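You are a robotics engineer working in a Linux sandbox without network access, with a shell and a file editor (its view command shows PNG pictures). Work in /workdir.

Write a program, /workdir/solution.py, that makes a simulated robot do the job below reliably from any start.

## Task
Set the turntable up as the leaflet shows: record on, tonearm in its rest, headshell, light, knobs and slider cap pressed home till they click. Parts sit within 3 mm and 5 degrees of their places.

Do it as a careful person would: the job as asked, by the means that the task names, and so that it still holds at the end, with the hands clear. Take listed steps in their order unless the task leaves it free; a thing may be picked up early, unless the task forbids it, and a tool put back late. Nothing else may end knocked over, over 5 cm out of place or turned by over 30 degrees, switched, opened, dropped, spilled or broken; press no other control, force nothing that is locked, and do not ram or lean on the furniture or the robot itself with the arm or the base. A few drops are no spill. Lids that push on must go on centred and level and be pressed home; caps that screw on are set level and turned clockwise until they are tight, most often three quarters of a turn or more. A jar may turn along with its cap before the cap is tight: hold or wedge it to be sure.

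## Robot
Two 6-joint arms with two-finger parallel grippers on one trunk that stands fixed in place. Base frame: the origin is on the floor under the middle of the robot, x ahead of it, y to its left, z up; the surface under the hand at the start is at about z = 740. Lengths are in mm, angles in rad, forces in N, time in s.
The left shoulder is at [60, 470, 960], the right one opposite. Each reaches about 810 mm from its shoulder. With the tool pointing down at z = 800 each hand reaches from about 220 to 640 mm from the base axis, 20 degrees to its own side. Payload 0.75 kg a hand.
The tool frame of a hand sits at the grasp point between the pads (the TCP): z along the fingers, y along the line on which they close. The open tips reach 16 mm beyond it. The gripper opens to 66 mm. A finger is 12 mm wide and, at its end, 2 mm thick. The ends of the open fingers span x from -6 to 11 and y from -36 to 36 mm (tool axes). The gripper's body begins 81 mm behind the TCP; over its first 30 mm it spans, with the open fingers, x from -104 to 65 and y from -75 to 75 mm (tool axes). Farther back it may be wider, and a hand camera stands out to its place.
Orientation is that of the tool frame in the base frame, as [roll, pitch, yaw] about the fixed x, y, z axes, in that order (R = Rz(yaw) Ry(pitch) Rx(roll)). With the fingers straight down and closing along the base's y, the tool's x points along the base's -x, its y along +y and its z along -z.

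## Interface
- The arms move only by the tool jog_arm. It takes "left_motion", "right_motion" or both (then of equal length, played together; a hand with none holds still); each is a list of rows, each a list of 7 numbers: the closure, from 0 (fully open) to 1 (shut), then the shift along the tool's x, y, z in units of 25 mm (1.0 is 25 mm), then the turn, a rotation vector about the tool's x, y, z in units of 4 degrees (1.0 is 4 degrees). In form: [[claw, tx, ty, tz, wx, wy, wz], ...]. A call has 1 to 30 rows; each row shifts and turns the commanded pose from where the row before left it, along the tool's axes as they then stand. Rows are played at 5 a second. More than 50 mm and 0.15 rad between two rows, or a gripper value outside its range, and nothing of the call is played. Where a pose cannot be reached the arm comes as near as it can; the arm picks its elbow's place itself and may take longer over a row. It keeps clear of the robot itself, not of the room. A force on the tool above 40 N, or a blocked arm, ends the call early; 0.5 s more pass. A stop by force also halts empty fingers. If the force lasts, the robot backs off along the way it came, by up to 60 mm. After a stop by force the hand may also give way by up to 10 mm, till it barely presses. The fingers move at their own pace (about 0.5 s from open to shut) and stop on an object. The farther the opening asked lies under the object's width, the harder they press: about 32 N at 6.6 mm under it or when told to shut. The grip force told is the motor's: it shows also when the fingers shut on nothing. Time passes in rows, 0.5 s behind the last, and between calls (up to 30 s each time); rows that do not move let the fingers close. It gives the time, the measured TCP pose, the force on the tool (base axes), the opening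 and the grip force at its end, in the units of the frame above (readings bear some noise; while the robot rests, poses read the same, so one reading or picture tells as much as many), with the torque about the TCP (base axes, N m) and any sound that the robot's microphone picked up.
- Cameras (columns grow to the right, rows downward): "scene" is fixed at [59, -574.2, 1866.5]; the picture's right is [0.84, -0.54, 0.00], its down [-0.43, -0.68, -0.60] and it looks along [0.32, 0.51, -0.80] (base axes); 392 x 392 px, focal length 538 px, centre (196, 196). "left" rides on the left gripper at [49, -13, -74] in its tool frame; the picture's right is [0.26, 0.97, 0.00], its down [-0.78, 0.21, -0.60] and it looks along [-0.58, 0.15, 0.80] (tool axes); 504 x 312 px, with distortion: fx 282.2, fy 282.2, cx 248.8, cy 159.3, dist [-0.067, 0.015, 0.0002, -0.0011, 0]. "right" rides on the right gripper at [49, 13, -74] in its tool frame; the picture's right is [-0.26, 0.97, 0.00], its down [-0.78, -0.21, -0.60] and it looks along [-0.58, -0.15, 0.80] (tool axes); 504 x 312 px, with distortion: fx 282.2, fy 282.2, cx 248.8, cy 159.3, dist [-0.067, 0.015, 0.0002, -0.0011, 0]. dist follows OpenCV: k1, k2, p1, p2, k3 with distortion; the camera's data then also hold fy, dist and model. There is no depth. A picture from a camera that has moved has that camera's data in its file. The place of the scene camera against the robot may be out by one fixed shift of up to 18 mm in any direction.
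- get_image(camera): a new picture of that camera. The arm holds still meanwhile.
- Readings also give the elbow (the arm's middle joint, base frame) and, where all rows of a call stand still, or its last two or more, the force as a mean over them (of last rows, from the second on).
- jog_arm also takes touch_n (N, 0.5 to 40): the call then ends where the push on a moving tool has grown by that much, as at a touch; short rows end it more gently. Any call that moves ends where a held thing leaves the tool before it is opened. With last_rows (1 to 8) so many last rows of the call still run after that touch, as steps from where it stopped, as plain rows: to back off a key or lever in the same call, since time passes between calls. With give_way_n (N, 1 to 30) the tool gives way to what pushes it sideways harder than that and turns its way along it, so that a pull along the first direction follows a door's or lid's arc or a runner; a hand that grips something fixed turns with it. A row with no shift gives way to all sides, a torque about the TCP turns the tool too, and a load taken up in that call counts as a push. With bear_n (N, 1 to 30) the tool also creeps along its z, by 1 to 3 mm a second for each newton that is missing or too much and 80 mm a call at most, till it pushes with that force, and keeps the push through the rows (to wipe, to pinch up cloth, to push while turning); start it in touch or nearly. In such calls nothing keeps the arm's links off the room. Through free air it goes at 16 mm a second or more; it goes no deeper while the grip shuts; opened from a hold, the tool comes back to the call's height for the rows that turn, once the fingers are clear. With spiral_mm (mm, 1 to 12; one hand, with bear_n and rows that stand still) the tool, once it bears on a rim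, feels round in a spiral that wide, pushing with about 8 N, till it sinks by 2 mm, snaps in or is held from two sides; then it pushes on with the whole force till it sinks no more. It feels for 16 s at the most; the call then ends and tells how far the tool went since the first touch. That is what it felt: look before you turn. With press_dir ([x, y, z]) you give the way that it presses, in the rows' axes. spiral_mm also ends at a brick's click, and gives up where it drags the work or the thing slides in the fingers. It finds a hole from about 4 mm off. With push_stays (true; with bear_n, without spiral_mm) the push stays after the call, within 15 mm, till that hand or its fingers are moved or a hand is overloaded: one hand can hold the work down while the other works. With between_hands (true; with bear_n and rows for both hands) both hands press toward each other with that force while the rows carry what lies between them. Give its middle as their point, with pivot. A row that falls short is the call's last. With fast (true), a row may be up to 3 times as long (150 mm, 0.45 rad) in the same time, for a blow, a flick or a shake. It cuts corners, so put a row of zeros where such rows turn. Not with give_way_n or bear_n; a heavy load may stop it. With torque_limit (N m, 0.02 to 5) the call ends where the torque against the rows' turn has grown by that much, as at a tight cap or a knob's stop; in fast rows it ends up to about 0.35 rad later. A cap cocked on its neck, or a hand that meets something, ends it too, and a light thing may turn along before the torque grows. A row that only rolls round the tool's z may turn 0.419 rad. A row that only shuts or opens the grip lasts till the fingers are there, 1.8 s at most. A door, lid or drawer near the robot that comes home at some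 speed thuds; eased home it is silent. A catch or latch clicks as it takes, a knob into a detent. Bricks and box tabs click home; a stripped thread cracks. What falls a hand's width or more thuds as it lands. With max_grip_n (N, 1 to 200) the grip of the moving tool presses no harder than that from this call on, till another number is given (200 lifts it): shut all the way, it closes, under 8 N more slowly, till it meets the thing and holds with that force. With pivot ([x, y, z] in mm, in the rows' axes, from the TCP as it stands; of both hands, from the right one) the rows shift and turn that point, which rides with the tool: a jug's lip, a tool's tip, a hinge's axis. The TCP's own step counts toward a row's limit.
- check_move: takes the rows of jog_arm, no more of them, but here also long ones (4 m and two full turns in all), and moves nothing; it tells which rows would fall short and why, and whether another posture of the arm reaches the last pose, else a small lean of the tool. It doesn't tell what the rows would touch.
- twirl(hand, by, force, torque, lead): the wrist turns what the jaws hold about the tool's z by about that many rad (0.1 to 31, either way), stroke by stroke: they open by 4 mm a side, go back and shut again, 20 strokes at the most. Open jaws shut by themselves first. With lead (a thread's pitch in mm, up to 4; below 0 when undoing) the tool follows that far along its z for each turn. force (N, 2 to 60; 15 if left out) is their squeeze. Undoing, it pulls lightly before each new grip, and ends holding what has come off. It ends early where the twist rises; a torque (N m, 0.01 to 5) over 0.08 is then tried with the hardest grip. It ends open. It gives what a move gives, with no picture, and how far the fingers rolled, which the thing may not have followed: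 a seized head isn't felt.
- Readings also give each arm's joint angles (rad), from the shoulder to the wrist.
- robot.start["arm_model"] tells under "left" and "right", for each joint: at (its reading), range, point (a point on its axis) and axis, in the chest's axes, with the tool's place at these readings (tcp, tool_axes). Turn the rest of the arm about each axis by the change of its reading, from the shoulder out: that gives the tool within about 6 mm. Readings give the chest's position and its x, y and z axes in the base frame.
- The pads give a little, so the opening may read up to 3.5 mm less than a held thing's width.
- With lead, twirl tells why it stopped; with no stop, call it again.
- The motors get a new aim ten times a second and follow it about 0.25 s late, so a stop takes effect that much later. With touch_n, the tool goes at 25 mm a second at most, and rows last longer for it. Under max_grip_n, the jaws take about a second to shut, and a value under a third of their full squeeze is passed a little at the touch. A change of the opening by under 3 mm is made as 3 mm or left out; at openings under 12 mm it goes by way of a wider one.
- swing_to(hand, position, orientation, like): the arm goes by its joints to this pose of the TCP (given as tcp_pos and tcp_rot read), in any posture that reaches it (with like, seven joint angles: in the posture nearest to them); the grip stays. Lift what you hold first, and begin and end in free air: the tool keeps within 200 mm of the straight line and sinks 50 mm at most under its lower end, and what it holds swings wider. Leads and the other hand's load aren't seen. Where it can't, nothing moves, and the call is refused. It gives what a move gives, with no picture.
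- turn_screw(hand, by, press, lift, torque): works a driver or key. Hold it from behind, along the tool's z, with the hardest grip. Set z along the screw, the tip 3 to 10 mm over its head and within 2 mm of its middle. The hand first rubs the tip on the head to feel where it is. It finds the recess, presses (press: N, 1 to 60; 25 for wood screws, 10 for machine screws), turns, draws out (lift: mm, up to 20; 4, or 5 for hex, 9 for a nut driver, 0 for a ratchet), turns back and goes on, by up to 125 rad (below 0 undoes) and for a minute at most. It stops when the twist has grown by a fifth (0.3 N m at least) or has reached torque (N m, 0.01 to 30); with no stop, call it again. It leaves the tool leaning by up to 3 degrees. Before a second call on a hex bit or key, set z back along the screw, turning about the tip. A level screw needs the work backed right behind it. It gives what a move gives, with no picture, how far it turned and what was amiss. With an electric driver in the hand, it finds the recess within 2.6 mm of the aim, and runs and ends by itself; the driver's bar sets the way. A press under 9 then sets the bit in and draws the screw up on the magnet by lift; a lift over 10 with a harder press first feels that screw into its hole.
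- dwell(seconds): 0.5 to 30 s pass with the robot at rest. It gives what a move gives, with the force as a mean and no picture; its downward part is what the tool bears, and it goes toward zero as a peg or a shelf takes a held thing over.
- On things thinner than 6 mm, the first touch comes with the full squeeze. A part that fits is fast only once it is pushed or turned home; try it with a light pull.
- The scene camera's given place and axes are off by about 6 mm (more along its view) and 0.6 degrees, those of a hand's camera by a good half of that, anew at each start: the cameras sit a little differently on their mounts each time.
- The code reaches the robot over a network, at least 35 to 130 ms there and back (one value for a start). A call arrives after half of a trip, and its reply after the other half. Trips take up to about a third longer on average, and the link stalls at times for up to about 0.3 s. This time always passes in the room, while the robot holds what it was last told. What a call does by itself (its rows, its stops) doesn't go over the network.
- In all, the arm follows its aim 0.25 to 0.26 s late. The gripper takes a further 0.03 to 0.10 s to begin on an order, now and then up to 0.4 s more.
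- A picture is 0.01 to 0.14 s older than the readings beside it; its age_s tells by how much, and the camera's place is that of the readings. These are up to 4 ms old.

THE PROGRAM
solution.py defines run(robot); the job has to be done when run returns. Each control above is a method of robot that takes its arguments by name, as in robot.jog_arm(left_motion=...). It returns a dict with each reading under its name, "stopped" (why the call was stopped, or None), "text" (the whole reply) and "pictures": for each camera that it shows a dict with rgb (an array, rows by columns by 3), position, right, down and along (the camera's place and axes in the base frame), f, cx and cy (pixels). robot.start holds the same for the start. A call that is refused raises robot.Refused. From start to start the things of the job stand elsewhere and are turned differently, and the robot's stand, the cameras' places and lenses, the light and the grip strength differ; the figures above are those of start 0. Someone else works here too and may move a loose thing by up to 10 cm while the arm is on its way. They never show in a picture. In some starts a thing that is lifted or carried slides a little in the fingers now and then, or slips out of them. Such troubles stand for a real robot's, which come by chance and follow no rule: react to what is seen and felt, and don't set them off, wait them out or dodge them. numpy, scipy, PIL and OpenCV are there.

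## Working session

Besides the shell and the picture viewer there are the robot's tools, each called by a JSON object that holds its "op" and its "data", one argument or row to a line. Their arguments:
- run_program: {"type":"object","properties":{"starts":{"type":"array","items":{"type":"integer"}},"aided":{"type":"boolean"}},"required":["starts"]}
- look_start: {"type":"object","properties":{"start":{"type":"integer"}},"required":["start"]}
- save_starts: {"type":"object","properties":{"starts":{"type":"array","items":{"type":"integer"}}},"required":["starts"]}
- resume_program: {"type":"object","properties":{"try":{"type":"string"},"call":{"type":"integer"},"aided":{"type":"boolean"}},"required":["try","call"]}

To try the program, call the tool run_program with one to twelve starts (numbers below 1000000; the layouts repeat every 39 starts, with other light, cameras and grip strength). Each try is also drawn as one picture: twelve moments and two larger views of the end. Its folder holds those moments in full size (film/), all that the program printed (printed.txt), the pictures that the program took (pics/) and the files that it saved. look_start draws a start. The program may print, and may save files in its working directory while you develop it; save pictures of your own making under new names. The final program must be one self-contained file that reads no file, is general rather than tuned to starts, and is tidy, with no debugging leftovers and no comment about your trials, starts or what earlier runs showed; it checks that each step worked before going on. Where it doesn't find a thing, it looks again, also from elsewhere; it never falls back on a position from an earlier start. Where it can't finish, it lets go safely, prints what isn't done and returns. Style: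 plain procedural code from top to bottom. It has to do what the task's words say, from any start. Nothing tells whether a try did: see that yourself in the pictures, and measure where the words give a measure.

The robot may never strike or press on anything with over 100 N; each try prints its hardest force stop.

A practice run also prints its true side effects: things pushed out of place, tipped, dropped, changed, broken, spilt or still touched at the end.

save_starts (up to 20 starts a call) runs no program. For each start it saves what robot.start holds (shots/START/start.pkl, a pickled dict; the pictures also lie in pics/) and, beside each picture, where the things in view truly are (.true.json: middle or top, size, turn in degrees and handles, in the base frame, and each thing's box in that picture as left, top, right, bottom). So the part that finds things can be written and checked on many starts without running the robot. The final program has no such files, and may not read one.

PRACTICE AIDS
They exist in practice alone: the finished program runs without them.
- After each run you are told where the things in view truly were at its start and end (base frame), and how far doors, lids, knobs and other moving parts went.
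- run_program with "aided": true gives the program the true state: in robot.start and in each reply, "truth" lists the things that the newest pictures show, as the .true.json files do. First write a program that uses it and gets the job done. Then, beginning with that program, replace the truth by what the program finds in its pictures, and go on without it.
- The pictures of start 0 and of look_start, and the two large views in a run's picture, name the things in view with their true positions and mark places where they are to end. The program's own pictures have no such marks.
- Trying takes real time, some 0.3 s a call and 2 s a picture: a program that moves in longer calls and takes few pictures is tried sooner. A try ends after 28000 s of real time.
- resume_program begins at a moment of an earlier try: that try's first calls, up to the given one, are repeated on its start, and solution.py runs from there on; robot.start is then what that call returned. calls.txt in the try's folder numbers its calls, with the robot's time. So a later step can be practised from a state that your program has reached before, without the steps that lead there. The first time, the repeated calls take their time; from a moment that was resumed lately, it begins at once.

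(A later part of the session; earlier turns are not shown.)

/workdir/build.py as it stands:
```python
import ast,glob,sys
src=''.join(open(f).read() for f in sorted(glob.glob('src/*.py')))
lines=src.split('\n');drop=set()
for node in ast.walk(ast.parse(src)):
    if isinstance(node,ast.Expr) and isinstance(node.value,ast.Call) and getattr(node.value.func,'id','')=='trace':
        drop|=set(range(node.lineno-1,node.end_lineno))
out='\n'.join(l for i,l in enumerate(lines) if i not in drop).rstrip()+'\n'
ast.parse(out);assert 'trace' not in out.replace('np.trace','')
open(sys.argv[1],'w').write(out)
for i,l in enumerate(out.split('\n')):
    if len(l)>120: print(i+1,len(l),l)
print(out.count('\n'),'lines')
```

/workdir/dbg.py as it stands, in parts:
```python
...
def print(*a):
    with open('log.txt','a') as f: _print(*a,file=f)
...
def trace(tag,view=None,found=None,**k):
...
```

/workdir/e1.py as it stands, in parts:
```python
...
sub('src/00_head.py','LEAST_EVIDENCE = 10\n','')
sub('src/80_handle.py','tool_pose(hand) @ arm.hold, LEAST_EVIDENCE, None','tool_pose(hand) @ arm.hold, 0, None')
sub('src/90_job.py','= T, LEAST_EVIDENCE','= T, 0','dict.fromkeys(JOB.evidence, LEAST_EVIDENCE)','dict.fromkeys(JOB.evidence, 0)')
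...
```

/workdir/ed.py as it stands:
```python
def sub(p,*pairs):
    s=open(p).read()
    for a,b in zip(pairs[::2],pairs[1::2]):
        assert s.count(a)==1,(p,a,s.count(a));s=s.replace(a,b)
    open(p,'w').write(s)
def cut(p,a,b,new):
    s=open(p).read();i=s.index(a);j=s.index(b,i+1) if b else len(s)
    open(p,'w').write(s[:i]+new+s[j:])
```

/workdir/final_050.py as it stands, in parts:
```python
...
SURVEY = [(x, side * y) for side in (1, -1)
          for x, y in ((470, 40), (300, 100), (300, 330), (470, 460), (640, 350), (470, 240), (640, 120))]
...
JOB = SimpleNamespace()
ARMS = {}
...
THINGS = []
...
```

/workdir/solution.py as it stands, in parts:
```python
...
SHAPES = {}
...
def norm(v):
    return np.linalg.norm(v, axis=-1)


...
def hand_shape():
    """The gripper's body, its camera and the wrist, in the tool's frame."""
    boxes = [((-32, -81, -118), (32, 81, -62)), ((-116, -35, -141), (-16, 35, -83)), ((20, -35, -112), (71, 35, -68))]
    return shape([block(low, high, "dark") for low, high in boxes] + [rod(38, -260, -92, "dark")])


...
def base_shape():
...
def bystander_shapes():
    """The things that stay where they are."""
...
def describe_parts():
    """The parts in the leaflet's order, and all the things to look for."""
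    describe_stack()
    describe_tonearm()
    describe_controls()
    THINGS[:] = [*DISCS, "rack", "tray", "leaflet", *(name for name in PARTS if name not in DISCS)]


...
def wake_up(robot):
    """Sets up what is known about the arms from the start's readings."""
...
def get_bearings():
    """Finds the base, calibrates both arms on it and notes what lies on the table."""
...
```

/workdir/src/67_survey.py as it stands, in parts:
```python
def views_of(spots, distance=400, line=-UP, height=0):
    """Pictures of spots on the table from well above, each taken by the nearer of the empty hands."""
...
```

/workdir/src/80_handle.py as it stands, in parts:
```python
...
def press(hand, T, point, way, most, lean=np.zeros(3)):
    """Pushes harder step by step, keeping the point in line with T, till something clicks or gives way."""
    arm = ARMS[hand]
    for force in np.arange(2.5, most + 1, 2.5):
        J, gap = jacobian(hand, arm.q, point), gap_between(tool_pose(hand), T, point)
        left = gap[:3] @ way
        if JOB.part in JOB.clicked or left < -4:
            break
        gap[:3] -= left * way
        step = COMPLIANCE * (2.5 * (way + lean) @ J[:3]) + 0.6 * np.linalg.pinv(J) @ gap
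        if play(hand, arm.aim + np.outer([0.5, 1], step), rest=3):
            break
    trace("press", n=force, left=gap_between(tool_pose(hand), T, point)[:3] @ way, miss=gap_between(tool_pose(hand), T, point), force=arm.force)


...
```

```bash
cd /workdir; python - <<'E'
import glob
for d in sorted(glob.glob('runs/05[01]_start*/calls.txt')):
    L=[l.split() for l in open(d)]
    t=[float(l[1]) for l in L]
    g=sorted(((t[i]-t[i-1],L[i][0],L[i][3]) for i in range(1,len(L))),reverse=True)
    print(d[5:17],' '.join('%.0fs@%s:%s'%(a,b,c[:3]) for a,b,c in g[:5]))
E
cat src/67_survey.py src/65_find.py
```

```text
050_start269 32s@71:swi 14s@312:swi 7s@617:jog 7s@666:jog 7s@667:jog
050_start270 32s@76:swi 8s@593:swi 8s@274:jog 7s@277:jog 7s@176:jog
050_start271 32s@86:swi 7s@668:jog 7s@243:jog 7s@573:jog 7s@561:jog
050_start272 32s@82:swi 31s@393:swi 19s@151:swi 10s@136:swi 8s@264:jog
050_start273 32s@89:swi 10s@535:jog 7s@245:jog 7s@653:jog 7s@651:jog
050_start274 32s@75:swi 7s@520:jog 7s@519:jog 7s@475:jog 7s@216:jog
050_start275 32s@79:swi 7s@556:jog 7s@558:jog 7s@513:jog 7s@353:jog
050_start276 32s@75:swi 7s@553:jog 7s@177:jog 7s@618:jog 7s@609:jog
050_start277 32s@82:swi 8s@225:jog 7s@162:jog 7s@565:jog 7s@586:jog
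050_start278 32s@80:swi 7s@196:swi 7s@604:swi 7s@417:jog 7s@354:jog
050_start279 32s@79:swi 7s@208:jog 7s@562:jog 7s@552:jog 7s@407:jog
050_start280 32s@86:swi 7s@675:jog 7s@631:jog 7s@448:jog 7s@389:jog
051_start283 32s@291:swi 8s@567:jog 7s@483:jog 7s@332:jog 7s@169:jog
051_start285 16s@500:jog 8s@239:jog 7s@580:jog 7s@165:jog 7s@604:jog
051_start286 18s@546:jog 7s@573:jog 7s@440:jog 7s@425:swi 7s@222:jog
051_start289 8s@396:jog 7s@245:jog 7s@179:jog 7s@418:jog 7s@246:jog
051_start290 8s@550:jog 8s@528:jog 7s@572:jog 7s@163:jog 7s@594:jog
def views_of(spots, distance=400, line=-UP, height=0):
    """Pictures of spots on the table from well above, each taken by the nearer of the empty hands."""
    for x, y in spots:
        for hand in nearer_first((x, y)):
            if not ARMS[hand].held and watch(hand, np.array([x, y, TABLE + height]), distance, line):
                yield take_picture(hand)
                break


def search_spots(near):
    """Spots from which the whole table is seen, beginning with those nearest to a point."""
    return sorted(SURVEY, key=lambda spot: norm(spot - near[:2]))


def tell_ends_apart(name):
    """Looks closely at a part's ends, to tell its top from its foot."""
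    middle = apply(PLACES[name], SHAPES[name]["middle"])
    poses, votes = [PLACES[name], PLACES[name] @ end_for_end(SHAPES[name])], np.zeros(2)
    for side in (1, -1):
        for view in views_of([middle[:2]], 200, side * poses[0][:3, 2] * [1, 1, 0] - UP):
            votes += [measure_lying(view, name, T, 3, 0.08).evidence for T in poses]
    trace("ends", votes=votes)
    PLACES[name] = poses[votes.argmax()]
    if votes.max() < 20:
        raise Missing(name)
    JOB.ends_known.add(name)


def look_for_base(near):
    for distance in (400, 340):
        if any(find_base(view) for view in views_of([near[:2], *search_spots(near)], distance)):
            return
    raise Setback("the base isn't to be seen")


def look_for(name):
    """Looks for a thing from several sides, first where it is likely to be and then all over the table."""
    kin = [other for *pair, _ in STOWAGE if name in pair for other in pair if other in PLACES]
    near = JOB.last_seen.get(name, PLACES[(*kin, "base")[0]])[:3, 3]
    for spots, (distance, line) in product(([near[:2]], search_spots(near)), OUTLOOKS):
        for view in views_of(spots, distance, line):
            sight_base(view)
            take_stock(view, THINGS)
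            if name in PLACES:
                return
    JOB.handled.add(name)
    raise Setback(f"the {name} isn't to be seen")


def tour(hand):
    """Pictures of the base from several sides and in several postures, which teach how the arm truly stands."""
    park(OTHER[hand])
    nudges = list(product(range(-30, 31, 15), (-10, 0, 10, 20), (-20, 0, 20)))
    for spot, distance, side, tilt, spin in TOUR:
        target = apply(PLACES["base"], (*spot, DECK))
        azimuth = heading(target - SHOULDERS[hand]) + side
        turns = [tool_turn(azimuth + a, tilt + b, spin + c) for a, b, c in nudges]
        if go_to_view(hand, target, distance, turns, np.abs(nudges) @ [1, 2, 1] / 15):
            view = take_picture(hand)
            try:
                sight_base(view)
            except Missing:
                if not find_base(view):
                    look_for_base(target)
            yield view


def get_bearings():
    """Finds the base, calibrates both arms on it and notes what lies on the table."""
    PLACES["unseen"] = shift(0, 0, TABLE)
    for hand in ARMS:
        sight_fingers(make_view(hand, JOB.robot.start["pictures"][hand]))
    look_for_base(np.array([500, -60]))
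    views = [*tour("right"), *tour("left")]
    for view in views:
        view["T"] = tool_pose(view["hand"], view["q"]) @ camera_pose(view["hand"])
    survey = list(views_of(SURVEY))
    for view in survey:
        take_stock(view, THINGS)
    for view in survey + views:
        take_stock(view, [name for name in THINGS if name not in PLACES or name in ("rack", "leaflet")])
    for name in THINGS:
        if name not in PLACES:
            trace("look again", name=name)
            with suppress(Setback):
                look_for(name)
    del PLACES["unseen"]


# ---------------------------------------------------------------- finding things wherever they lie

def base_mask(view):
    """The pixels that the base covers where it is noted."""
    mask = np.zeros(view["rgb"].shape[:2], np.uint8)
    if "base" in PLACES:
        body = SHAPES["base"]["edges"]["mid"][SHAPES["base"]["edges"]["piece"] == 0]
        X = apply(inv(view["T"]) @ PLACES["base"], body)
        pixels = project(view, X[norm(X[:, :2]) < 2 * X[:, 2]]).astype(np.int32)
        if len(pixels):
            cv2.fillConvexPoly(mask, cv2.convexHull(pixels), 255)
    return cv2.dilate(mask, np.ones((7, 7)))


def colour_patches(view):
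    """The hulls of each colour's patches, whole and cut off at the base's outline, and the pixels of bare table."""
    hue, depth, level = cv2.split(cv2.cvtColor(view["image"], cv2.COLOR_RGB2HSV))
    table = (np.abs(hue - 45) < 20) & (np.abs(depth - 0.3) < 0.2) & (level > 45)
    if table.sum() > 3000:
        JOB.table_colour = np.median(view["image"][table], 0)
    balanced = cv2.GaussianBlur(view["image"], (0, 0), 0.6) / JOB.table_colour * TABLE_TINT
    hsv = cv2.cvtColor(balanced.astype(np.float32), cv2.COLOR_RGB2HSV)
    hsv[..., 0] = (hsv[..., 0] + 30) % 360 - 30
    patches, table, off_base = {}, cv2.inRange(hsv, *TABLE_PAINT), ~base_mask(view)
    for colour, mask in [(colour, cv2.inRange(hsv, low, high)) for colour, low, high in PAINTS] + [("odd", ~table)]:
        mask = cv2.morphologyEx(mask, cv2.MORPH_OPEN, np.ones((2, 2)))
        hulls = [cv2.convexHull(contour)[:, 0].astype(np.float32) - 1 for pixels in (mask, mask & off_base)
                 for contour in cv2.findContours(pixels, cv2.RETR_CCOMP, cv2.CHAIN_APPROX_SIMPLE)[0]
                 if cv2.contourArea(contour, True) < -15]
        patches.setdefault(colour, []).extend({hull.tobytes(): hull for hull in hulls}.values())
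    return patches, cv2.erode(table, np.ones((7, 7)))


def middle_of(hull):
    m = cv2.moments(hull)
    return np.array([m["m10"], m["m01"]]) / m["m00"]


def on_level(view, pixel, z):
    """Where the sight line of a pixel meets a level plane."""
    line = view["T"][:3, :3] @ rays(view, pixel)[0]
    return view["T"][:3, 3] + line * (z - view["T"][2, 3]) / min(line[2], -0.05)


def find_base(view):
    """Finds the base anew, by the row of coloured rings round its knobs' shafts."""
    patches = colour_patches(view)[0]
    rings = [[on_level(view, middle_of(hull), TABLE + DECK + 6 * (colour + " knob" in JOB.seated))
              for hull in patches[colour]] for colour in KNOB_SPOTS]
    yellow_spot = shift(*KNOB_SPOTS["yellow"], DECK)
    for red, yellow, blue in product(*rings):
        if abs(norm(red - blue) - 100) < 18 and norm(red + blue - 2 * yellow) < 22:
            row = pose(rz(heading(red - blue) - 90), [*(red + yellow + blue)[:2] / 3, TABLE + DECK])
            spread = carry_matrix(yellow_spot) * [3, 3, 3, 0.03, 0.03, 0.04]
            found = fit_base(view, inv(view["T"]) @ row @ inv(yellow_spot), spread)
            if found["support"] > 0.7 and found["count"] > 100:
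                add_stand(view["T"] @ found["T"])
                add_sighting(view, found, len(JOB.stands) - 1)
                return True
    return False


def on_base(X):
    return bool((np.abs(apply(inv(PLACES["base"]), X)[:2]) < (160, 110)).all())


def patch_poses(view, hull, form, rest, handled):
    """The poses in which a shape in that rest would best fill a patch of its colour, with how well they do."""
    points, area, pixel, eye = form["painted"], cv2.contourArea(hull), middle_of(hull), inv(view["T"])
    middle = (points.min(0) + points.max(0)) / 2
    mark = apply(rest, middle)
    floor = TABLE + DECK * (handled and on_base(on_level(view, pixel, TABLE + DECK + mark[2])))
    at = on_level(view, pixel, floor + mark[2])
    share = area / np.pi / (view["f"] * norm(points - middle).max() / apply(eye, at)[2]) ** 2
    if abs(at[0] - 480) > 330 or abs(at[1]) > 600 or not 0.04 < share < 1.7:
        return []
    rated = []
    for turn in range(0, 360 // form["order"] if abs(rest[2, 2]) > 0.99 else 360, 15):
        T = pose(rz(turn), at) @ shift(-mark) @ rest
        drawn = cv2.convexHull(project(view, apply(eye @ T, points)).astype(np.float32))
        shared = cv2.intersectConvexConvex(drawn, hull)[0]
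        rated.append((shared / (area + cv2.contourArea(drawn) - shared), T))
    return sorted(rated, key=lambda rating: -rating[0])[:4]


def guesses(view, patches, name):
    """Poses at which a thing may stand, with how far off they may be in mm and in rad."""
    if name in PLACES:
        yield PLACES[name], 3, 0.06
    for thing, stand, T in STOWAGE:
        if name == thing and stand in PLACES:
            yield PLACES[stand] @ T, 5, 0.04
        if name == stand == "rack" and thing in PLACES and abs(PLACES[thing][2, 2]) < 0.3:
            yield pose(rz(heading(PLACES[thing][:3, 2]) + 90), PLACES[thing][:3, 3]) @ shift(-T[:3, 3]), 5, 0.04
    if name == "leaflet":
        for y in (-100, 0, 100):
            yield pose(rz(-90), PLACES["base"][:3, 3] + (280, y, 0)), 35, 0.12
    form, handled = SHAPES[name], name in JOB.handled
    rests = form["rests"] + form["falls"] if handled else form["rests"][:1]
    for hull in patches.get(form["paint"], ()):
        rated = [rating for rest in rests for rating in patch_poses(view, hull, form, rest, handled)]
        least = max([0.5] + [share - 0.12 for share, _ in rated])
        yield from ((T, 2 + form["radius"] / 20, 0.15) for share, T in rated if share > least)


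def is_near(name, A, B):
    """Whether two poses of a thing are about the same."""
    form = SHAPES[name]
    axes = [2] if form["order"] > 6 else [0, 2]
    return norm(apply(A, form["middle"]) - apply(B, form["middle"])) < 4 and norm((A - B)[:3, axes].T).max() < 0.2


def overlap(name, T, other):
    """Whether a thing at T would stand where another one is noted."""
    if other in (name, "unseen") or any({name, other} == {thing, stand} for thing, stand, _ in STOWAGE):
        return False
    middle = apply(inv(PLACES[other]) @ T, SHAPES[name]["middle"])[None]
    return min(distance_to(s, middle)[0] for s in SHAPES[other]["solids"]) < 4


def take_stock(view, names):
    """Notes the loose things that a picture shows better than they were seen before, and where it shows the table."""
    patches, bare = colour_patches(view)
    for name in names:
        tried = []
        for T, doubt, turn in guesses(view, patches, name) if name not in JOB.seated and not holder(name) else ():
            rivals = [other for other in PLACES if overlap(name, T, other)]
            if any(other not in JOB.evidence for other in rivals) or any(is_near(name, T, other) for other in tried):
                continue
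            found = measure_lying(view, name, T, doubt, turn, int(150 * doubt), rivals)
            tried += [found.T if found.good else T]
            to_beat = [JOB.evidence.get(other, 0) for other in [name, *rivals]]
            least = np.clip(SHAPES[name]["radius"] / 3, 10, 22)
            if found.support > LEAST_SUPPORT.get(name, 0.7) and found.evidence > max(least, *to_beat):
                for other in rivals:
                    forget(other)
                PLACES[name], JOB.evidence[name] = found.T, found.evidence
                JOB.ends_known.discard(name)
    grid = np.array(list(product(range(100, 900, 10), range(-600, 600, 10), [TABLE])))
    pixels = project(view, apply(inv(view["T"]), grid))
    JOB.bare_table = np.vstack([JOB.bare_table, grid[in_picture(view, pixels) & (pick_pixels(bare, pixels) > 250), :2]])


def forget(name):
    JOB.ends_known.discard(name)
    if name in PLACES:
        JOB.last_seen[name] = PLACES[name]
    for notes in (PLACES, JOB.evidence, JOB.seated):
        notes.pop(name, None)
```

```bash
cd /workdir; for s in 050_start274 051_start285 051_start290; do echo $s; awk 'NR>=70&&NR<=100{printf "%s:%s:%s ",$1,$2,substr($4,1,3)}' runs/$s/calls.txt; echo; done; cat src/30_fit.py | sed -n '95,164p'; grep -n "def measure_lying" -A22 src/60_sight.py; grep -n "def measure(" -A22 src/60_sight.py
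```

```text
050_start274
70:72.0:jog 71:72.1:get 72:73.8:swi 73:75.0:jog 74:75.0:get 75:106.9:swi 76:108.3:jog 77:112.1:swi 78:113.2:jog 79:113.3:get 80:115.4:jog 81:117.5:jog 82:118.8:jog 83:120.8:jog 84:120.8:get 85:122.7:swi 86:124.2:swi 87:125.3:jog 88:125.4:get 89:127.5:jog 90:127.5:get 91:129.3:jog 92:130.7:jog 93:131.8:jog 94:133.0:jog 95:134.1:jog 96:135.3:jog 97:136.4:jog 98:137.6:jog 99:138.7:jog 100:140.5:jog 
051_start285
70:78.7:jog 71:78.8:get 72:80.1:swi 73:81.3:jog 74:81.4:get 75:83.3:swi 76:84.5:jog 77:84.7:get 78:87.1:swi 79:88.6:jog 80:92.0:swi 81:93.5:jog 82:94.0:get 83:96.5:jog 84:98.8:jog 85:100.4:jog 86:102.8:jog 87:103.1:get 88:105.1:swi 89:108.2:swi 90:109.7:jog 91:110.0:get 92:112.4:jog 93:112.8:get 94:114.9:jog 95:116.6:jog 96:118.2:jog 97:119.7:jog 98:121.3:jog 99:122.8:jog 100:124.3:jog 
051_start290
70:75.1:jog 71:75.2:get 72:77.0:swi 73:78.2:jog 74:78.3:get 75:80.5:swi 76:82.2:jog 77:84.9:swi 78:87.3:swi 79:88.7:jog 80:89.1:get 81:91.6:jog 82:93.8:jog 83:95.5:jog 84:97.8:jog 85:98.2:get 86:100.5:swi 87:102.3:swi 88:103.7:jog 89:104.1:get 90:106.9:swi 91:108.3:jog 92:108.6:get 93:111.0:jog 94:111.3:get 95:113.5:jog 96:115.2:jog 97:116.6:jog 98:118.0:jog 99:120.1:jog 100:126.9:jog 
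def search(view, form, T, spread, blockers=(), tries=2500, keep=1):
    """The best poses near T, drawn at random with the given spread and narrowed down."""
    line = outline(view, form, T, blockers, most=160)
    if len(line["X"]) < 12:
        return [T]
    if "slopes" not in view:
        soft = cv2.GaussianBlur(view["image"], (0, 0), 1.1)
        both = np.dstack([soft, tint(soft)])
        view["slopes"] = 3 * np.gradient(both, axis=1), 3 * np.gradient(both, axis=0), norm(soft)
    dx, dy, level = view["slopes"]
    motion = pixel_motion(view, T, line["X"]) @ spread
    nx, ny = line["normal"].T[:, None, :, None].astype(np.float32)

    def rate(z):
        at = np.rint(line["at"] + np.einsum("nij,kj->kni", motion, z)).astype(int)
        seen = in_picture(view, at)
        u, v = np.moveaxis(at * seen[..., None], -1, 0)
        change = dx[v, u] * nx + dy[v, u] * ny
        score = edge_score(change[..., :3], level[v, u], change[..., 3:], line["colour"])
        return np.where(seen, score, 0.1) @ line["weight"] / line["weight"].sum() - 0.004 * (z * z).sum(1)

    rng = np.random.default_rng(0)
    z = rng.normal(size=(tries, spread.shape[1]))
    score = np.concatenate([rate(part) for part in np.array_split(z, tries // 400 + 1)])
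    best = np.argsort(-score)[:12]
    z, score = z[best], score[best]
    for size in (0.4, 0.25, 0.15, 0.1, 0.05):
        trial = z[:, None] + size * rng.normal(size=(len(z), 30, z.shape[1]))
        trial[:, 0] = z
        rating = rate(trial.reshape(-1, z.shape[1])).reshape(len(z), -1)
        z, score = trial[np.arange(len(z)), rating.argmax(1)], rating.max(1)
    found = []
    for k in np.argsort(-score):
        if all(norm(motion @ (z[k] - other)).mean() > 3 for other in found):
            found.append(z[k])
    return [T @ step_pose(spread @ x) for x in found[:keep]]


def refine(view, form, T, prior, spread, blockers=(), widths=(2.5, 1.2, 0.7)):
    """Draws the shape's outline onto the picture's edges. Steps from the prior pose are spread @ z."""
    z = np.linalg.lstsq(spread, step_of(inv(prior) @ T), rcond=None)[0]
    result = dict(T=T, support=0.0, count=0, evidence=0.0, information=np.zeros((6, 6)))
    for width in widths:
        T = prior @ step_pose(spread @ z)
        line = outline(view, form, T, blockers)
        if len(line["X"]) < 10:
            return dict(result, support=0.0, evidence=0.0)
        offset, score = edge_candidates(view, line, np.ceil(2.5 * width))
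        J = np.einsum("ni,nij->nj", line["normal"], pixel_motion(view, T, line["X"]))
        A, z0, rows = J @ spread, z, np.arange(len(J))
        for w in (width, width, 0.8 * width, 0.7 * width, 0.7 * width):
            miss = offset - (A @ (z - z0))[:, None]
            likely = score ** 2 * np.exp(-0.5 * (miss / w) ** 2)
            best = likely.argmax(1)
            weight = line["weight"] * likely[rows, best] / (likely[rows, best] + 0.06) / (EDGE_NOISE * max(w, 0.6)) ** 2
            z = z + np.linalg.solve((A.T * weight) @ A + np.eye(len(z)), (A.T * weight) @ miss[rows, best] - z)
        hit = (score * (np.abs(offset - (A @ (z - z0))[:, None]) < 1.0)).max(1)
        good = np.clip((hit - 0.1) / 0.2, 0, 1)
        result = dict(T=prior @ step_pose(spread @ z), support=good @ line["weight"] / line["weight"].sum(),
                      count=len(J), evidence=(good - 0.4) @ line["weight"], information=(J.T * weight) @ J,
                      line=line, good=good, miss=miss[rows, best], surprise=norm(z))
    return result


def fit(view, form, T, spread, blockers=(), tries=2500, keep=2):
    """The pose of a shape in the camera's frame, from a guess T that is known to within the spread."""
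    starts = search(view, form, T, spread, blockers, tries, keep)
    return max((refine(view, form, start, T, spread, blockers) for start in starts), key=lambda r: r["evidence"])


94:def measure_lying(view, name, T, doubt, turn, tries=2500, through=()):
95-    """Fits a thing that rests on something level, within doubt mm and turn rad of T."""
96-    tilt, axes = 0.03 if name in DISCS else 0.008, shift(apply(T, SHAPES[name]["middle"]))
97-    found = measure(view, name, T, axes, [doubt, doubt, 1, tilt, tilt, turn], tries, through)
98-    if name == "platter" and found.good:
99-        spoke_turns = [found.T @ pose(rz(angle)) for angle in range(-60, 60, 10)]
100-        fits = [measure(view, name, T, axes, [0.3, 0.3, 0.3, 0.002, 0.002, 0.1], 100, through) for T in spoke_turns]
101-        found = max(fits, key=lambda candidate: candidate.evidence)
102-    return found
103-
104-
105-def sight_lying(view, name):
106-    """Measures a thing that lies near its noted place, and notes the new one."""
107-    for doubt, turn in ((3, 0.06), (7, 0.2)):
108-        found = measure_lying(view, name, PLACES[name], doubt, turn)
109-        if found.good:
110-            PLACES[name], JOB.evidence[name] = found.T, found.evidence
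111-            return
112-    raise Missing(name)
113-
114-
115-def sight_from_aside(view, hand, tool):
116-    """Measures along the sight line of a hand's own camera, with the other hand's picture, how a part sits in it."""
85:def measure(view, name, T, axes, sizes, tries=2500, through=()):
86-    """Fits a thing whose pose T is known to within the sizes: three shifts and three turns in the frame axes."""
87-    spread = carry_matrix(inv(T) @ axes) * sizes
88-    found = fit(view, SHAPES[name], inv(view["T"]) @ T, spread, blockers_in(view, [name, *through]), tries)
89-    trace(name, view, found)
90-    return SimpleNamespace(T=view["T"] @ found["T"], support=found["support"], count=found["count"], fit=found,
91-                           evidence=found["evidence"], good=found["support"] > 0.6 and found["count"] > 25)
92-
93-
94-def measure_lying(view, name, T, doubt, turn, tries=2500, through=()):
95-    """Fits a thing that rests on something level, within doubt mm and turn rad of T."""
96-    tilt, axes = 0.03 if name in DISCS else 0.008, shift(apply(T, SHAPES[name]["middle"]))
97-    found = measure(view, name, T, axes, [doubt, doubt, 1, tilt, tilt, turn], tries, through)
98-    if name == "platter" and found.good:
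99-        spoke_turns = [found.T @ pose(rz(angle)) for angle in range(-60, 60, 10)]
100-        fits = [measure(view, name, T, axes, [0.3, 0.3, 0.3, 0.002, 0.002, 0.1], 100, through) for T in spoke_turns]
101-        found = max(fits, key=lambda candidate: candidate.evidence)
102-    return found
103-
104-
105-def sight_lying(view, name):
106-    """Measures a thing that lies near its noted place, and notes the new one."""
107-    for doubt, turn in ((3, 0.06), (7, 0.2)):
```

```bash
cd /workdir; grep -n "def get_bearings" -A22 src_bak39/*.py | cut -d- -f2- | cut -c1-150 | tail -16; python build.py prof_tmp.py; cat >> prof_tmp.py <<'E'


def run(robot):
    import cProfile, pstats, time, pickle
    wake_up(robot)
    SHAPES.update(bystander_shapes(), base=base_shape(), hand=hand_shape())
    describe_parts()
    global take_stock, measure_lying
    ts, ml, spent, n = take_stock, measure_lying, Counter(), Counter()
    calls = []
    def take_stock(view, names):
        if not calls:
            calls.append(0)
        t = time.process_time(); ts(view, names); print('stock %.2f' % (time.process_time() - t), len(names), end='; ')
    def measure_lying(view, name, *a):
        t = time.process_time(); r = ml(view, name, *a); spent[name] += time.process_time() - t; n[name] += 1
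        return r
    p = cProfile.Profile(); p.enable(); get_bearings(); p.disable()
    print({k: (n[k], round(v, 1)) for k, v in spent.items()})
    pstats.Stats(p).sort_stats('cumtime').print_stats(22)
E
cp prof_tmp.py solution.py
```

```text
src_bak39/67_survey.py:68:def get_bearings():
69-    """Finds the base, calibrates both arms on it and notes what lies on the table."""
70-    PLACES["unseen"] = shift(0, 0, TABLE)
71-    for hand in ARMS:
72-        sight_fingers(make_view(hand, JOB.robot.start["pictures"][hand]))
73-    look_for_base(np.array([500, -60]))
74-    for hand in ("right", "left"):
75-        tour(hand)
76-    views = list(views_of(SURVEY))
77-    del PLACES["unseen"]
78-    for view in views:
79-        take_stock(view, THINGS)
80-    for view in views:
81-        take_stock(view, [name for name in THINGS if name not in PLACES or name == "rack"])
82-
83-
2385 lines
```

{"op": "run_program", "data": {
  "starts": [274],
  "aided": true
}}

```text
start 274: the program ran to its end; ended at 76 s after 74 calls; force stops 0; side effects: none; picture: runs/052_start274/film.png
truly, at the start (base frame, mm): turntable base middle [444.0, -72.0, 780.0], turned -85.0 degrees; spindle hub middle [224.0, -39.0, 761.0], turned 52.0 degrees; platter middle [306.0, 262.0, 747.0], turned -179.0 degrees; slipmat middle [444.0, 210.0, 832.0], turned -88.0 degrees; vinyl record middle [503.0, 212.0, 835.0], turned -88.0 degrees; tonearm middle [435.0, -280.0, 753.0], turned -90.0 degrees; counterweight middle [406.0, -387.0, 770.0], turned -123.0 degrees; headshell middle [312.0, -313.0, 749.0], turned -104.0 degrees; target light middle [489.0, -323.0, 747.0], turned 178.0 degrees; red knob middle [295.0, -398.0, 749.0], turned -48.0 degrees; yellow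 knob middle [318.0, 150.0, 749.0], turned 119.0 degrees; blue knob middle [237.0, -113.0, 749.0], turned -54.0 degrees; slider cap middle [270.0, -190.0, 747.0], turned -60.0 degrees; record rack middle [474.0, 211.0, 760.0], turned -88.0 degrees; parts block middle [427.0, -400.0, 750.0], turned -123.0 degrees; leaflet middle [695.0, -31.0, 873.0], turned -93.0 degrees
truly, at the end (base frame, mm): turntable base middle [444.0, -72.0, 780.0], turned -85.0 degrees; spindle hub middle [224.0, -39.0, 761.0], turned 52.0 degrees; platter middle [306.0, 262.0, 747.0], turned -179.0 degrees; slipmat middle [444.0, 210.0, 832.0], turned -88.0 degrees; vinyl record middle [503.0, 212.0, 835.0], turned -88.0 degrees; tonearm middle [435.0, -280.0, 753.0], turned -90.0 degrees; counterweight middle [406.0, -387.0, 770.0], turned -123.0 degrees; headshell middle [312.0, -313.0, 749.0], turned -104.0 degrees; target light middle [489.0, -323.0, 747.0], turned 178.0 degrees; red knob middle [295.0, -398.0, 749.0], turned -48.0 degrees; blue knob middle [237.0, -113.0, 749.0], turned -54.0 degrees; slider cap middle [270.0, -190.0, 747.0], turned -60.0 degrees; leaflet middle [695.0, -31.0, 873.0], turned -93.0 degrees; record rack middle [474.0, 211.0, 760.0], turned -88.0 degrees; parts block middle [427.0, -400.0, 750.0], turned -123.0 degrees
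; stock 0.53 2; stock 0.68 2; stock 0.85 2; stock 1.04 2; stock 0.54 2; stock 0.35 2; stock 0.25 2; stock 0.19 2; stock 0.50 2; stock 0.38 2; stock 0.67 2; stock 0.81 2; stock 0.86 2; stock 0.68 2; stock 0.61 2; stock 0.32 2; stock 0.33 2; stock 0.39 2; stock 0.33 2; {'tray': (26, 2.3), 'leaflet': (143, 11.0), 'platter': (37, 30.1), 'adapter': (15, 0.4), 'tonearm': (32, 1.9), 'counterweight': (29, 1.1), 'yellow knob': (14, 0.3), 'cap': (35, 1.0), 'slipmat': (33, 1.4), 'rack': (134, 5.1), 'hub': (16, 0.7), 'blue knob': (16, 0.3), 'light': (57, 2.2), 'record': (27, 1.2), 'headshell': (74, 2.6), 'red knob': (17, 0.4)}
         21628472 function calls (21251667 primitive calls) in 96.533 seconds

   Ordered by: cumulative time
   List reduced from 508 to 22 due to restriction <22>

   ncalls  tottime  percall  cumtime  percall filename:lineno(function)
        1    0.002    0.002   96.534   96.534 solution.py:1510(get_bearings)
       36    0.003    0.000   66.704    1.853 solution.py:2396(take_stock)
       36    0.087    0.002   66.698    1.853 solution.py:1413(take_stock)
      705    0.013    0.000   62.857    0.089 solution.py:2400(measure_lying)
      705    0.009    0.000   62.830    0.089 solution.py:1248(measure_lying)
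      993    0.152    0.000   62.806    0.063 solution.py:1240(measure)
     1004    0.021    0.000   56.833    0.057 solution.py:672(fit)
     1004    0.591    0.001   34.041    0.034 solution.py:608(search)
     5701   11.055    0.002   28.248    0.005 solution.py:621(rate)
      271   24.660    0.091   24.660    0.091 {built-in method select.select}
     1250    1.026    0.001   22.899    0.018 solution.py:646(refine)
368566/91664    0.085    0.000   22.790    0.000 {built-in method builtins.max}
     2245    0.008    0.000   22.761    0.010 solution.py:675(<genexpr>)
     4132    1.649    0.000   18.504    0.004 solution.py:543(outline)
       29    0.016    0.001   17.774    0.613 solution.py:1130(go_to_view)
       29    0.003    0.000   17.733    0.611 solution.py:1116(go_to_best)
       23    0.000    0.000   17.203    0.748 solution.py:1101(go_to)
       17    0.000    0.000   15.645    0.920 solution.py:1444(views_of)
    62871    6.593    0.000   13.645    0.000 solution.py:297(hidden)
```

```bash
cd /workdir; cp final_050.py solution.py; rm prof_tmp.py; sed -n 1,50p src/50_move.py; sed -n 74,82p src/10_geom.py; sed -n 1,32p dbg.py | cut -c1-200; grep -n "def wake_up" -A3 dbg.py | cut -c1-200
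```

```text
# ---------------------------------------------------------------- moving the arms

def read_pose(reply, hand):
    return pose(Rotation.from_euler("xyz", reply[hand + "_tcp_rot"]).as_matrix(), reply[hand + "_tcp_pos"])


def listen(reply):
    """Notes when the part that is being fitted has clicked home."""
    if "snap" in str(reply.get("heard")):
        JOB.clicked.add(JOB.part)
    return reply


def take_readings(reply):
    """Notes a reply. The joint readings are coarse, so they are fused with the finer pose reading."""
    for hand, arm in ARMS.items():
        q = np.delete(reply[hand + "_joint angles"], 2)
        J, weights = jacobian(hand, q), np.repeat([1 / 0.1 ** 2, 1 / 0.001 ** 2], 3)
        miss = gap_between(tool_pose(hand, q, true=False), read_pose(reply, hand))
        arm.q = q + np.linalg.solve((J.T * weights) @ J + np.eye(6) / 0.00055 ** 2, (J.T * weights) @ miss)
        arm.width = reply[hand + "_gripper_width"]
        arm.force = np.array(reply.get(hand + "_mean force", reply[hand + "_ft_force"]))
    JOB.reply = reply
    return listen(reply)


def play(hand, aims, rest=3):
    """Sends the arm through joint aims, one row each, and lets it come to rest. Tells why it was stopped, if it was."""
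    arm = ARMS[hand]
    poses = tool_pose(hand, np.array([arm.aim, *aims]), true=False)
    steps = [step_of(inv(a) @ b) / ROW_UNITS for a, b in zip(poses, poses[1:])] + rest * [np.zeros(6)]
    rows = [[float(arm.claw), *step.tolist()] for step in steps]
    for first in range(0, len(rows), 30):
        try:
            reply = take_readings(JOB.robot.jog_arm(**{hand + "_motion": rows[first:first + 30]}))
        except JOB.robot.Refused as refusal:
            reply = dict(stopped=str(refusal))
        if reply["stopped"]:
            break
    if reply["stopped"]:
        arm.aim, arm.aim_is_sure = arm.q - sag(hand, arm.q), False
    elif len(aims):
        arm.aim = aims[-1]
    return reply["stopped"]


def aim_for(hand, q, way):
    """The aim that brings the joints to q when they go the given way: it leads them by their sag and friction."""
    return q - sag(hand, q) - ARMS[hand].bias + FRICTION * way

def heading(v):
    return np.degrees(np.arctan2(v[1], v[0]))


def wrap(degrees):
    return (degrees + 180) % 360 - 180


def carry_matrix(T):

# ================= development aids
import pickle, time
QUIET=[0];LAST=[];STOP=[];LOG=[];TRUTH={}
_print=print
def print(*a):
    with open('log.txt','a') as f: _print(*a,file=f)
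np.set_printoptions(precision=2,suppress=True,linewidth=200)
def fmt(x):
    if isinstance(x,np.ndarray): return '['+' '.join('%.1f'%(v*(57.3 if len(x)==6 and i>2 and fmt.rad else 1)) for i,v in enumerate(x))+']'
    return '%.1f'%x if isinstance(x,float) else str(x)
def trace(tag,view=None,found=None,**k):
    head='%4d %4.0f '%(JOB.robot.n,JOB.reply['clock'])
    if tag=='part':
        if LAST: true_off(LAST[-1])
        if JOB.part: LAST.append(JOB.part);snap(JOB.part)
        if STOP and JOB.part==STOP[0]: raise SystemExit
        return
    if tag=='crash' and not isinstance(k['why'],Setback):
        import traceback;print('CRASH',traceback.format_exc())
    if tag=='plan':
        lean=lambda T:np.degrees(np.arccos(-T[2,2]))
        print(head+'PLAN %s %.1f'%(k['name'],k['cost']-LEG_COST*len(k['legs'])),'+'.join('%s%s%.0f/%.0f(%s)'%(l.hand[0].upper(),'*'*int(l.start.askew),lean(l.start.tool),lean(l.end.tool),'cam below' i
    o=[]
    if QUIET[0] and found is not None and tag!='base': return
    for a,b in k.items(): fmt.rad=a in('miss','change');o.append(a+' '+fmt(b))
    if found is not None: o.insert(0,'v%d support %.2f count %d surprise %.1f'%(view['i'],found['support'],found['count'],found.get('surprise',0)));view.setdefault('fits',[]).append((tag,found))
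    print(head+tag,*o)
def snap(label):
    n=JOB.robot.n;print('SNAP',n,label)
    pickle.dump((n,{h:dict(vars(a)) for h,a in ARMS.items()},{k:v for k,v in vars(JOB).items() if k not in('robot','reply')},PLACES,TRUTH),open('snap%d.pkl'%n,'wb'))
def restore(robot,path):
```

```bash
cd /workdir; python - <<'E'
from ed import sub
sub('src/50_move.py','''        arm.force = np.array(reply.get(hand + "_mean force", reply[hand + "_ft_force"]))
    JOB.reply = reply
''','')
sub('src/10_geom.py','''def wrap(degrees):
    return (degrees + 180) % 360 - 180


''','')
sub('src/67_survey.py','''    survey = list(views_of(SURVEY))
    for view in survey:
        take_stock(view, THINGS)
''','''    survey = []
    for view in views_of(SURVEY):
        take_stock(view, THINGS)
        survey.append(view)
''')
sub('src/80_handle.py','''    for force in np.arange(2.5, most + 1, 2.5):
''','''    for _ in range(round(most / 2.5)):
''','trace("press", n=force, ','trace("press", n=2.5 * _ + 2.5, ')
open('dbg.py','a').write('''
def wrap(d): return (d+180)%360-180
_tr=take_readings
def take_readings(reply):
    for hand,arm in ARMS.items(): arm.force=np.array(reply.get(hand+"_mean force",reply[hand+"_ft_force"]))
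    JOB.reply=reply
    return _tr(reply)
''')
E
python - <<'E'
import numpy as np
for m in (5,17.5,27.5,32.5): print(m,len(np.arange(2.5,m+1,2.5)),round(m/2.5))
E
grep -n "press(hand\|bear_down(" src/*.py | cut -c1-140; python build.py new.py; diff final_050.py new.py; sed -n '/^def wake_up/,/^$/p' new.py; python - <<'E'
import ast,re
src=open('new.py').read(); t=ast.parse(src)
# keyword fields and dict keys that are written but never read
kw={k.arg for n in ast.walk(t) if isinstance(n,ast.Call) and getattr(n.func,'id',getattr(n.func,'attr','')) in('dict','SimpleNamespace','update') for k in n.keywords if k.arg}
read={x.attr for x in ast.walk(t) if isinstance(x,ast.Attribute) and isinstance(x.ctx,ast.Load)}|{x.value for x in ast.walk(t) if isinstance(x,ast.Constant) and isinstance(x.value,str)}
print('never read:',kw-read)
for k in ('line','good','miss','surprise','fit','information','count','i'):
    print(k,len(re.findall(r'\["%s"\]|\.%s\b'%(k,k),src)))
E
```

```text
5 2 2
17.5 7 7
27.5 11 11
32.5 13 13
src/80_handle.py:219:def press(hand, T, point, way, most, lean=np.zeros(3)):
src/80_handle.py:234:def bear_down(hand, tops, prices, force):
src/80_handle.py:249:    press(hand, T, TIP, -UP, force)
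src/80_handle.py:264:        height = bear_down(hand, [top], [0], 32.5)
src/80_handle.py:289:    bear_down(other, BRACE_SPOTS, np.abs(BRACE_SPOTS[:, 0] - PIVOT[0]) / 60, 17.5)
src/80_handle.py:290:    press(hand, T, nose, way, 27.5, lean=-0.25 * UP)
src/80_handle.py:398:        press(hand, T, nose, way, 27.5 if part.clicks else 5)
2380 lines
180,183d179
< def wrap(degrees):
<     return (degrees + 180) % 360 - 180
< 
< 
828,829d823
<         arm.force = np.array(reply.get(hand + "_mean force", reply[hand + "_ft_force"]))
<     JOB.reply = reply
1519,1520c1513,1514
<     survey = list(views_of(SURVEY))
<     for view in survey:
---
>     survey = []
>     for view in views_of(SURVEY):
1521a1516
>         survey.append(view)
1979c1974
<     for force in np.arange(2.5, most + 1, 2.5):
---
>     for _ in range(round(most / 2.5)):
def wake_up(robot):
    """Sets up what is known about the arms from the start's readings."""
    JOB.robot, JOB.sightings, JOB.stands, JOB.seated, JOB.part, JOB.handled = robot, [], [], {}, None, set()
    JOB.clicked, JOB.ends_known, JOB.last_seen, JOB.failed_turns, JOB.towed = set(), set(), {}, [], {}
    JOB.setbacks, JOB.false_alarms, JOB.weight_in_doubt = Counter(), 0, False
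    JOB.evidence, JOB.bare_table, JOB.table_colour = {}, np.zeros((0, 2)), 140 * TABLE_TINT
    for notes in (PLACES, STOWAGE, THINGS):
        notes.clear()
    for hand in SHOULDERS:
        picture = robot.start["pictures"][hand]
        eye = pose(squared_up(np.c_[picture["right"], picture["down"], picture["along"]]), picture["position"])
        ARMS[hand] = SimpleNamespace(
            limits=np.delete(robot.start["arm_model"][hand]["range"], 2, 0), errors=np.zeros((8, 6)),
            error_poses=[np.eye(4)] * 8, camera=inv(read_pose(robot.start, hand)) @ eye,
            claw=0.0, bias=np.zeros(6), aim_is_sure=False, held=None, hold=None, grip=0, retreat=None, mishaps=0)
    take_readings(robot.start)
    for hand, arm in ARMS.items():
        arm.aim = arm.q - sag(hand, arm.q)

never read: {'line', 'fit', 'miss'}
line 0
good 12
miss 0
surprise 1
fit 0
information 3
count 9
i 0
```

```bash
cd /workdir; grep -n '\["good"\]\|"surprise"\|"line"\|"miss"\|"fit"' src/*.py | cut -c1-170; python - <<'E'
from ed import sub
sub('src/30_fit.py','''information=(J.T * weight) @ J,
                      line=line, good=good, miss=miss[rows, best], surprise=norm(z))''','''information=(J.T * weight) @ J,
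                      surprise=norm(z))''')
sub('src/60_sight.py','''count=found["count"], fit=found,''','''count=found["count"],''')
E
python build.py solution.py; diff new.py solution.py; rm new.py; sed -n 103,190p solution.py | grep -n "def " | tr '\n' ' '; python -c "import solution"
```

```text
src/60_sight.py:73:        if found["support"] > 0.7 and (slide or found["surprise"] < 4):
2380 lines
664c664
<                       line=line, good=good, miss=miss[rows, best], surprise=norm(z))
---
>                       surprise=norm(z))
1238c1238
<     return SimpleNamespace(T=view["T"] @ found["T"], support=found["support"], count=found["count"], fit=found,
---
>     return SimpleNamespace(T=view["T"] @ found["T"], support=found["support"], count=found["count"],
3:def rot(vector): 7:def rx(degrees): 11:def ry(degrees): 15:def rz(degrees): 19:def pose(R=EYE, t=(0, 0, 0)): 25:def shift(*t): 29:def inv(T): 33:def apply(T, X): 37:def step_pose(v): 42:def step_of(T): 46:def moved(T, t): 51:def between(A, B, share): 56:def squared_up(R): 61:def unit(v): 66:def norm(v): 70:def angle_between(A, B): 74:def heading(v): 78:def carry_matrix(T): 88:def cut_edges(a, b, na, nb, inner, colour, weight, printed): 
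```

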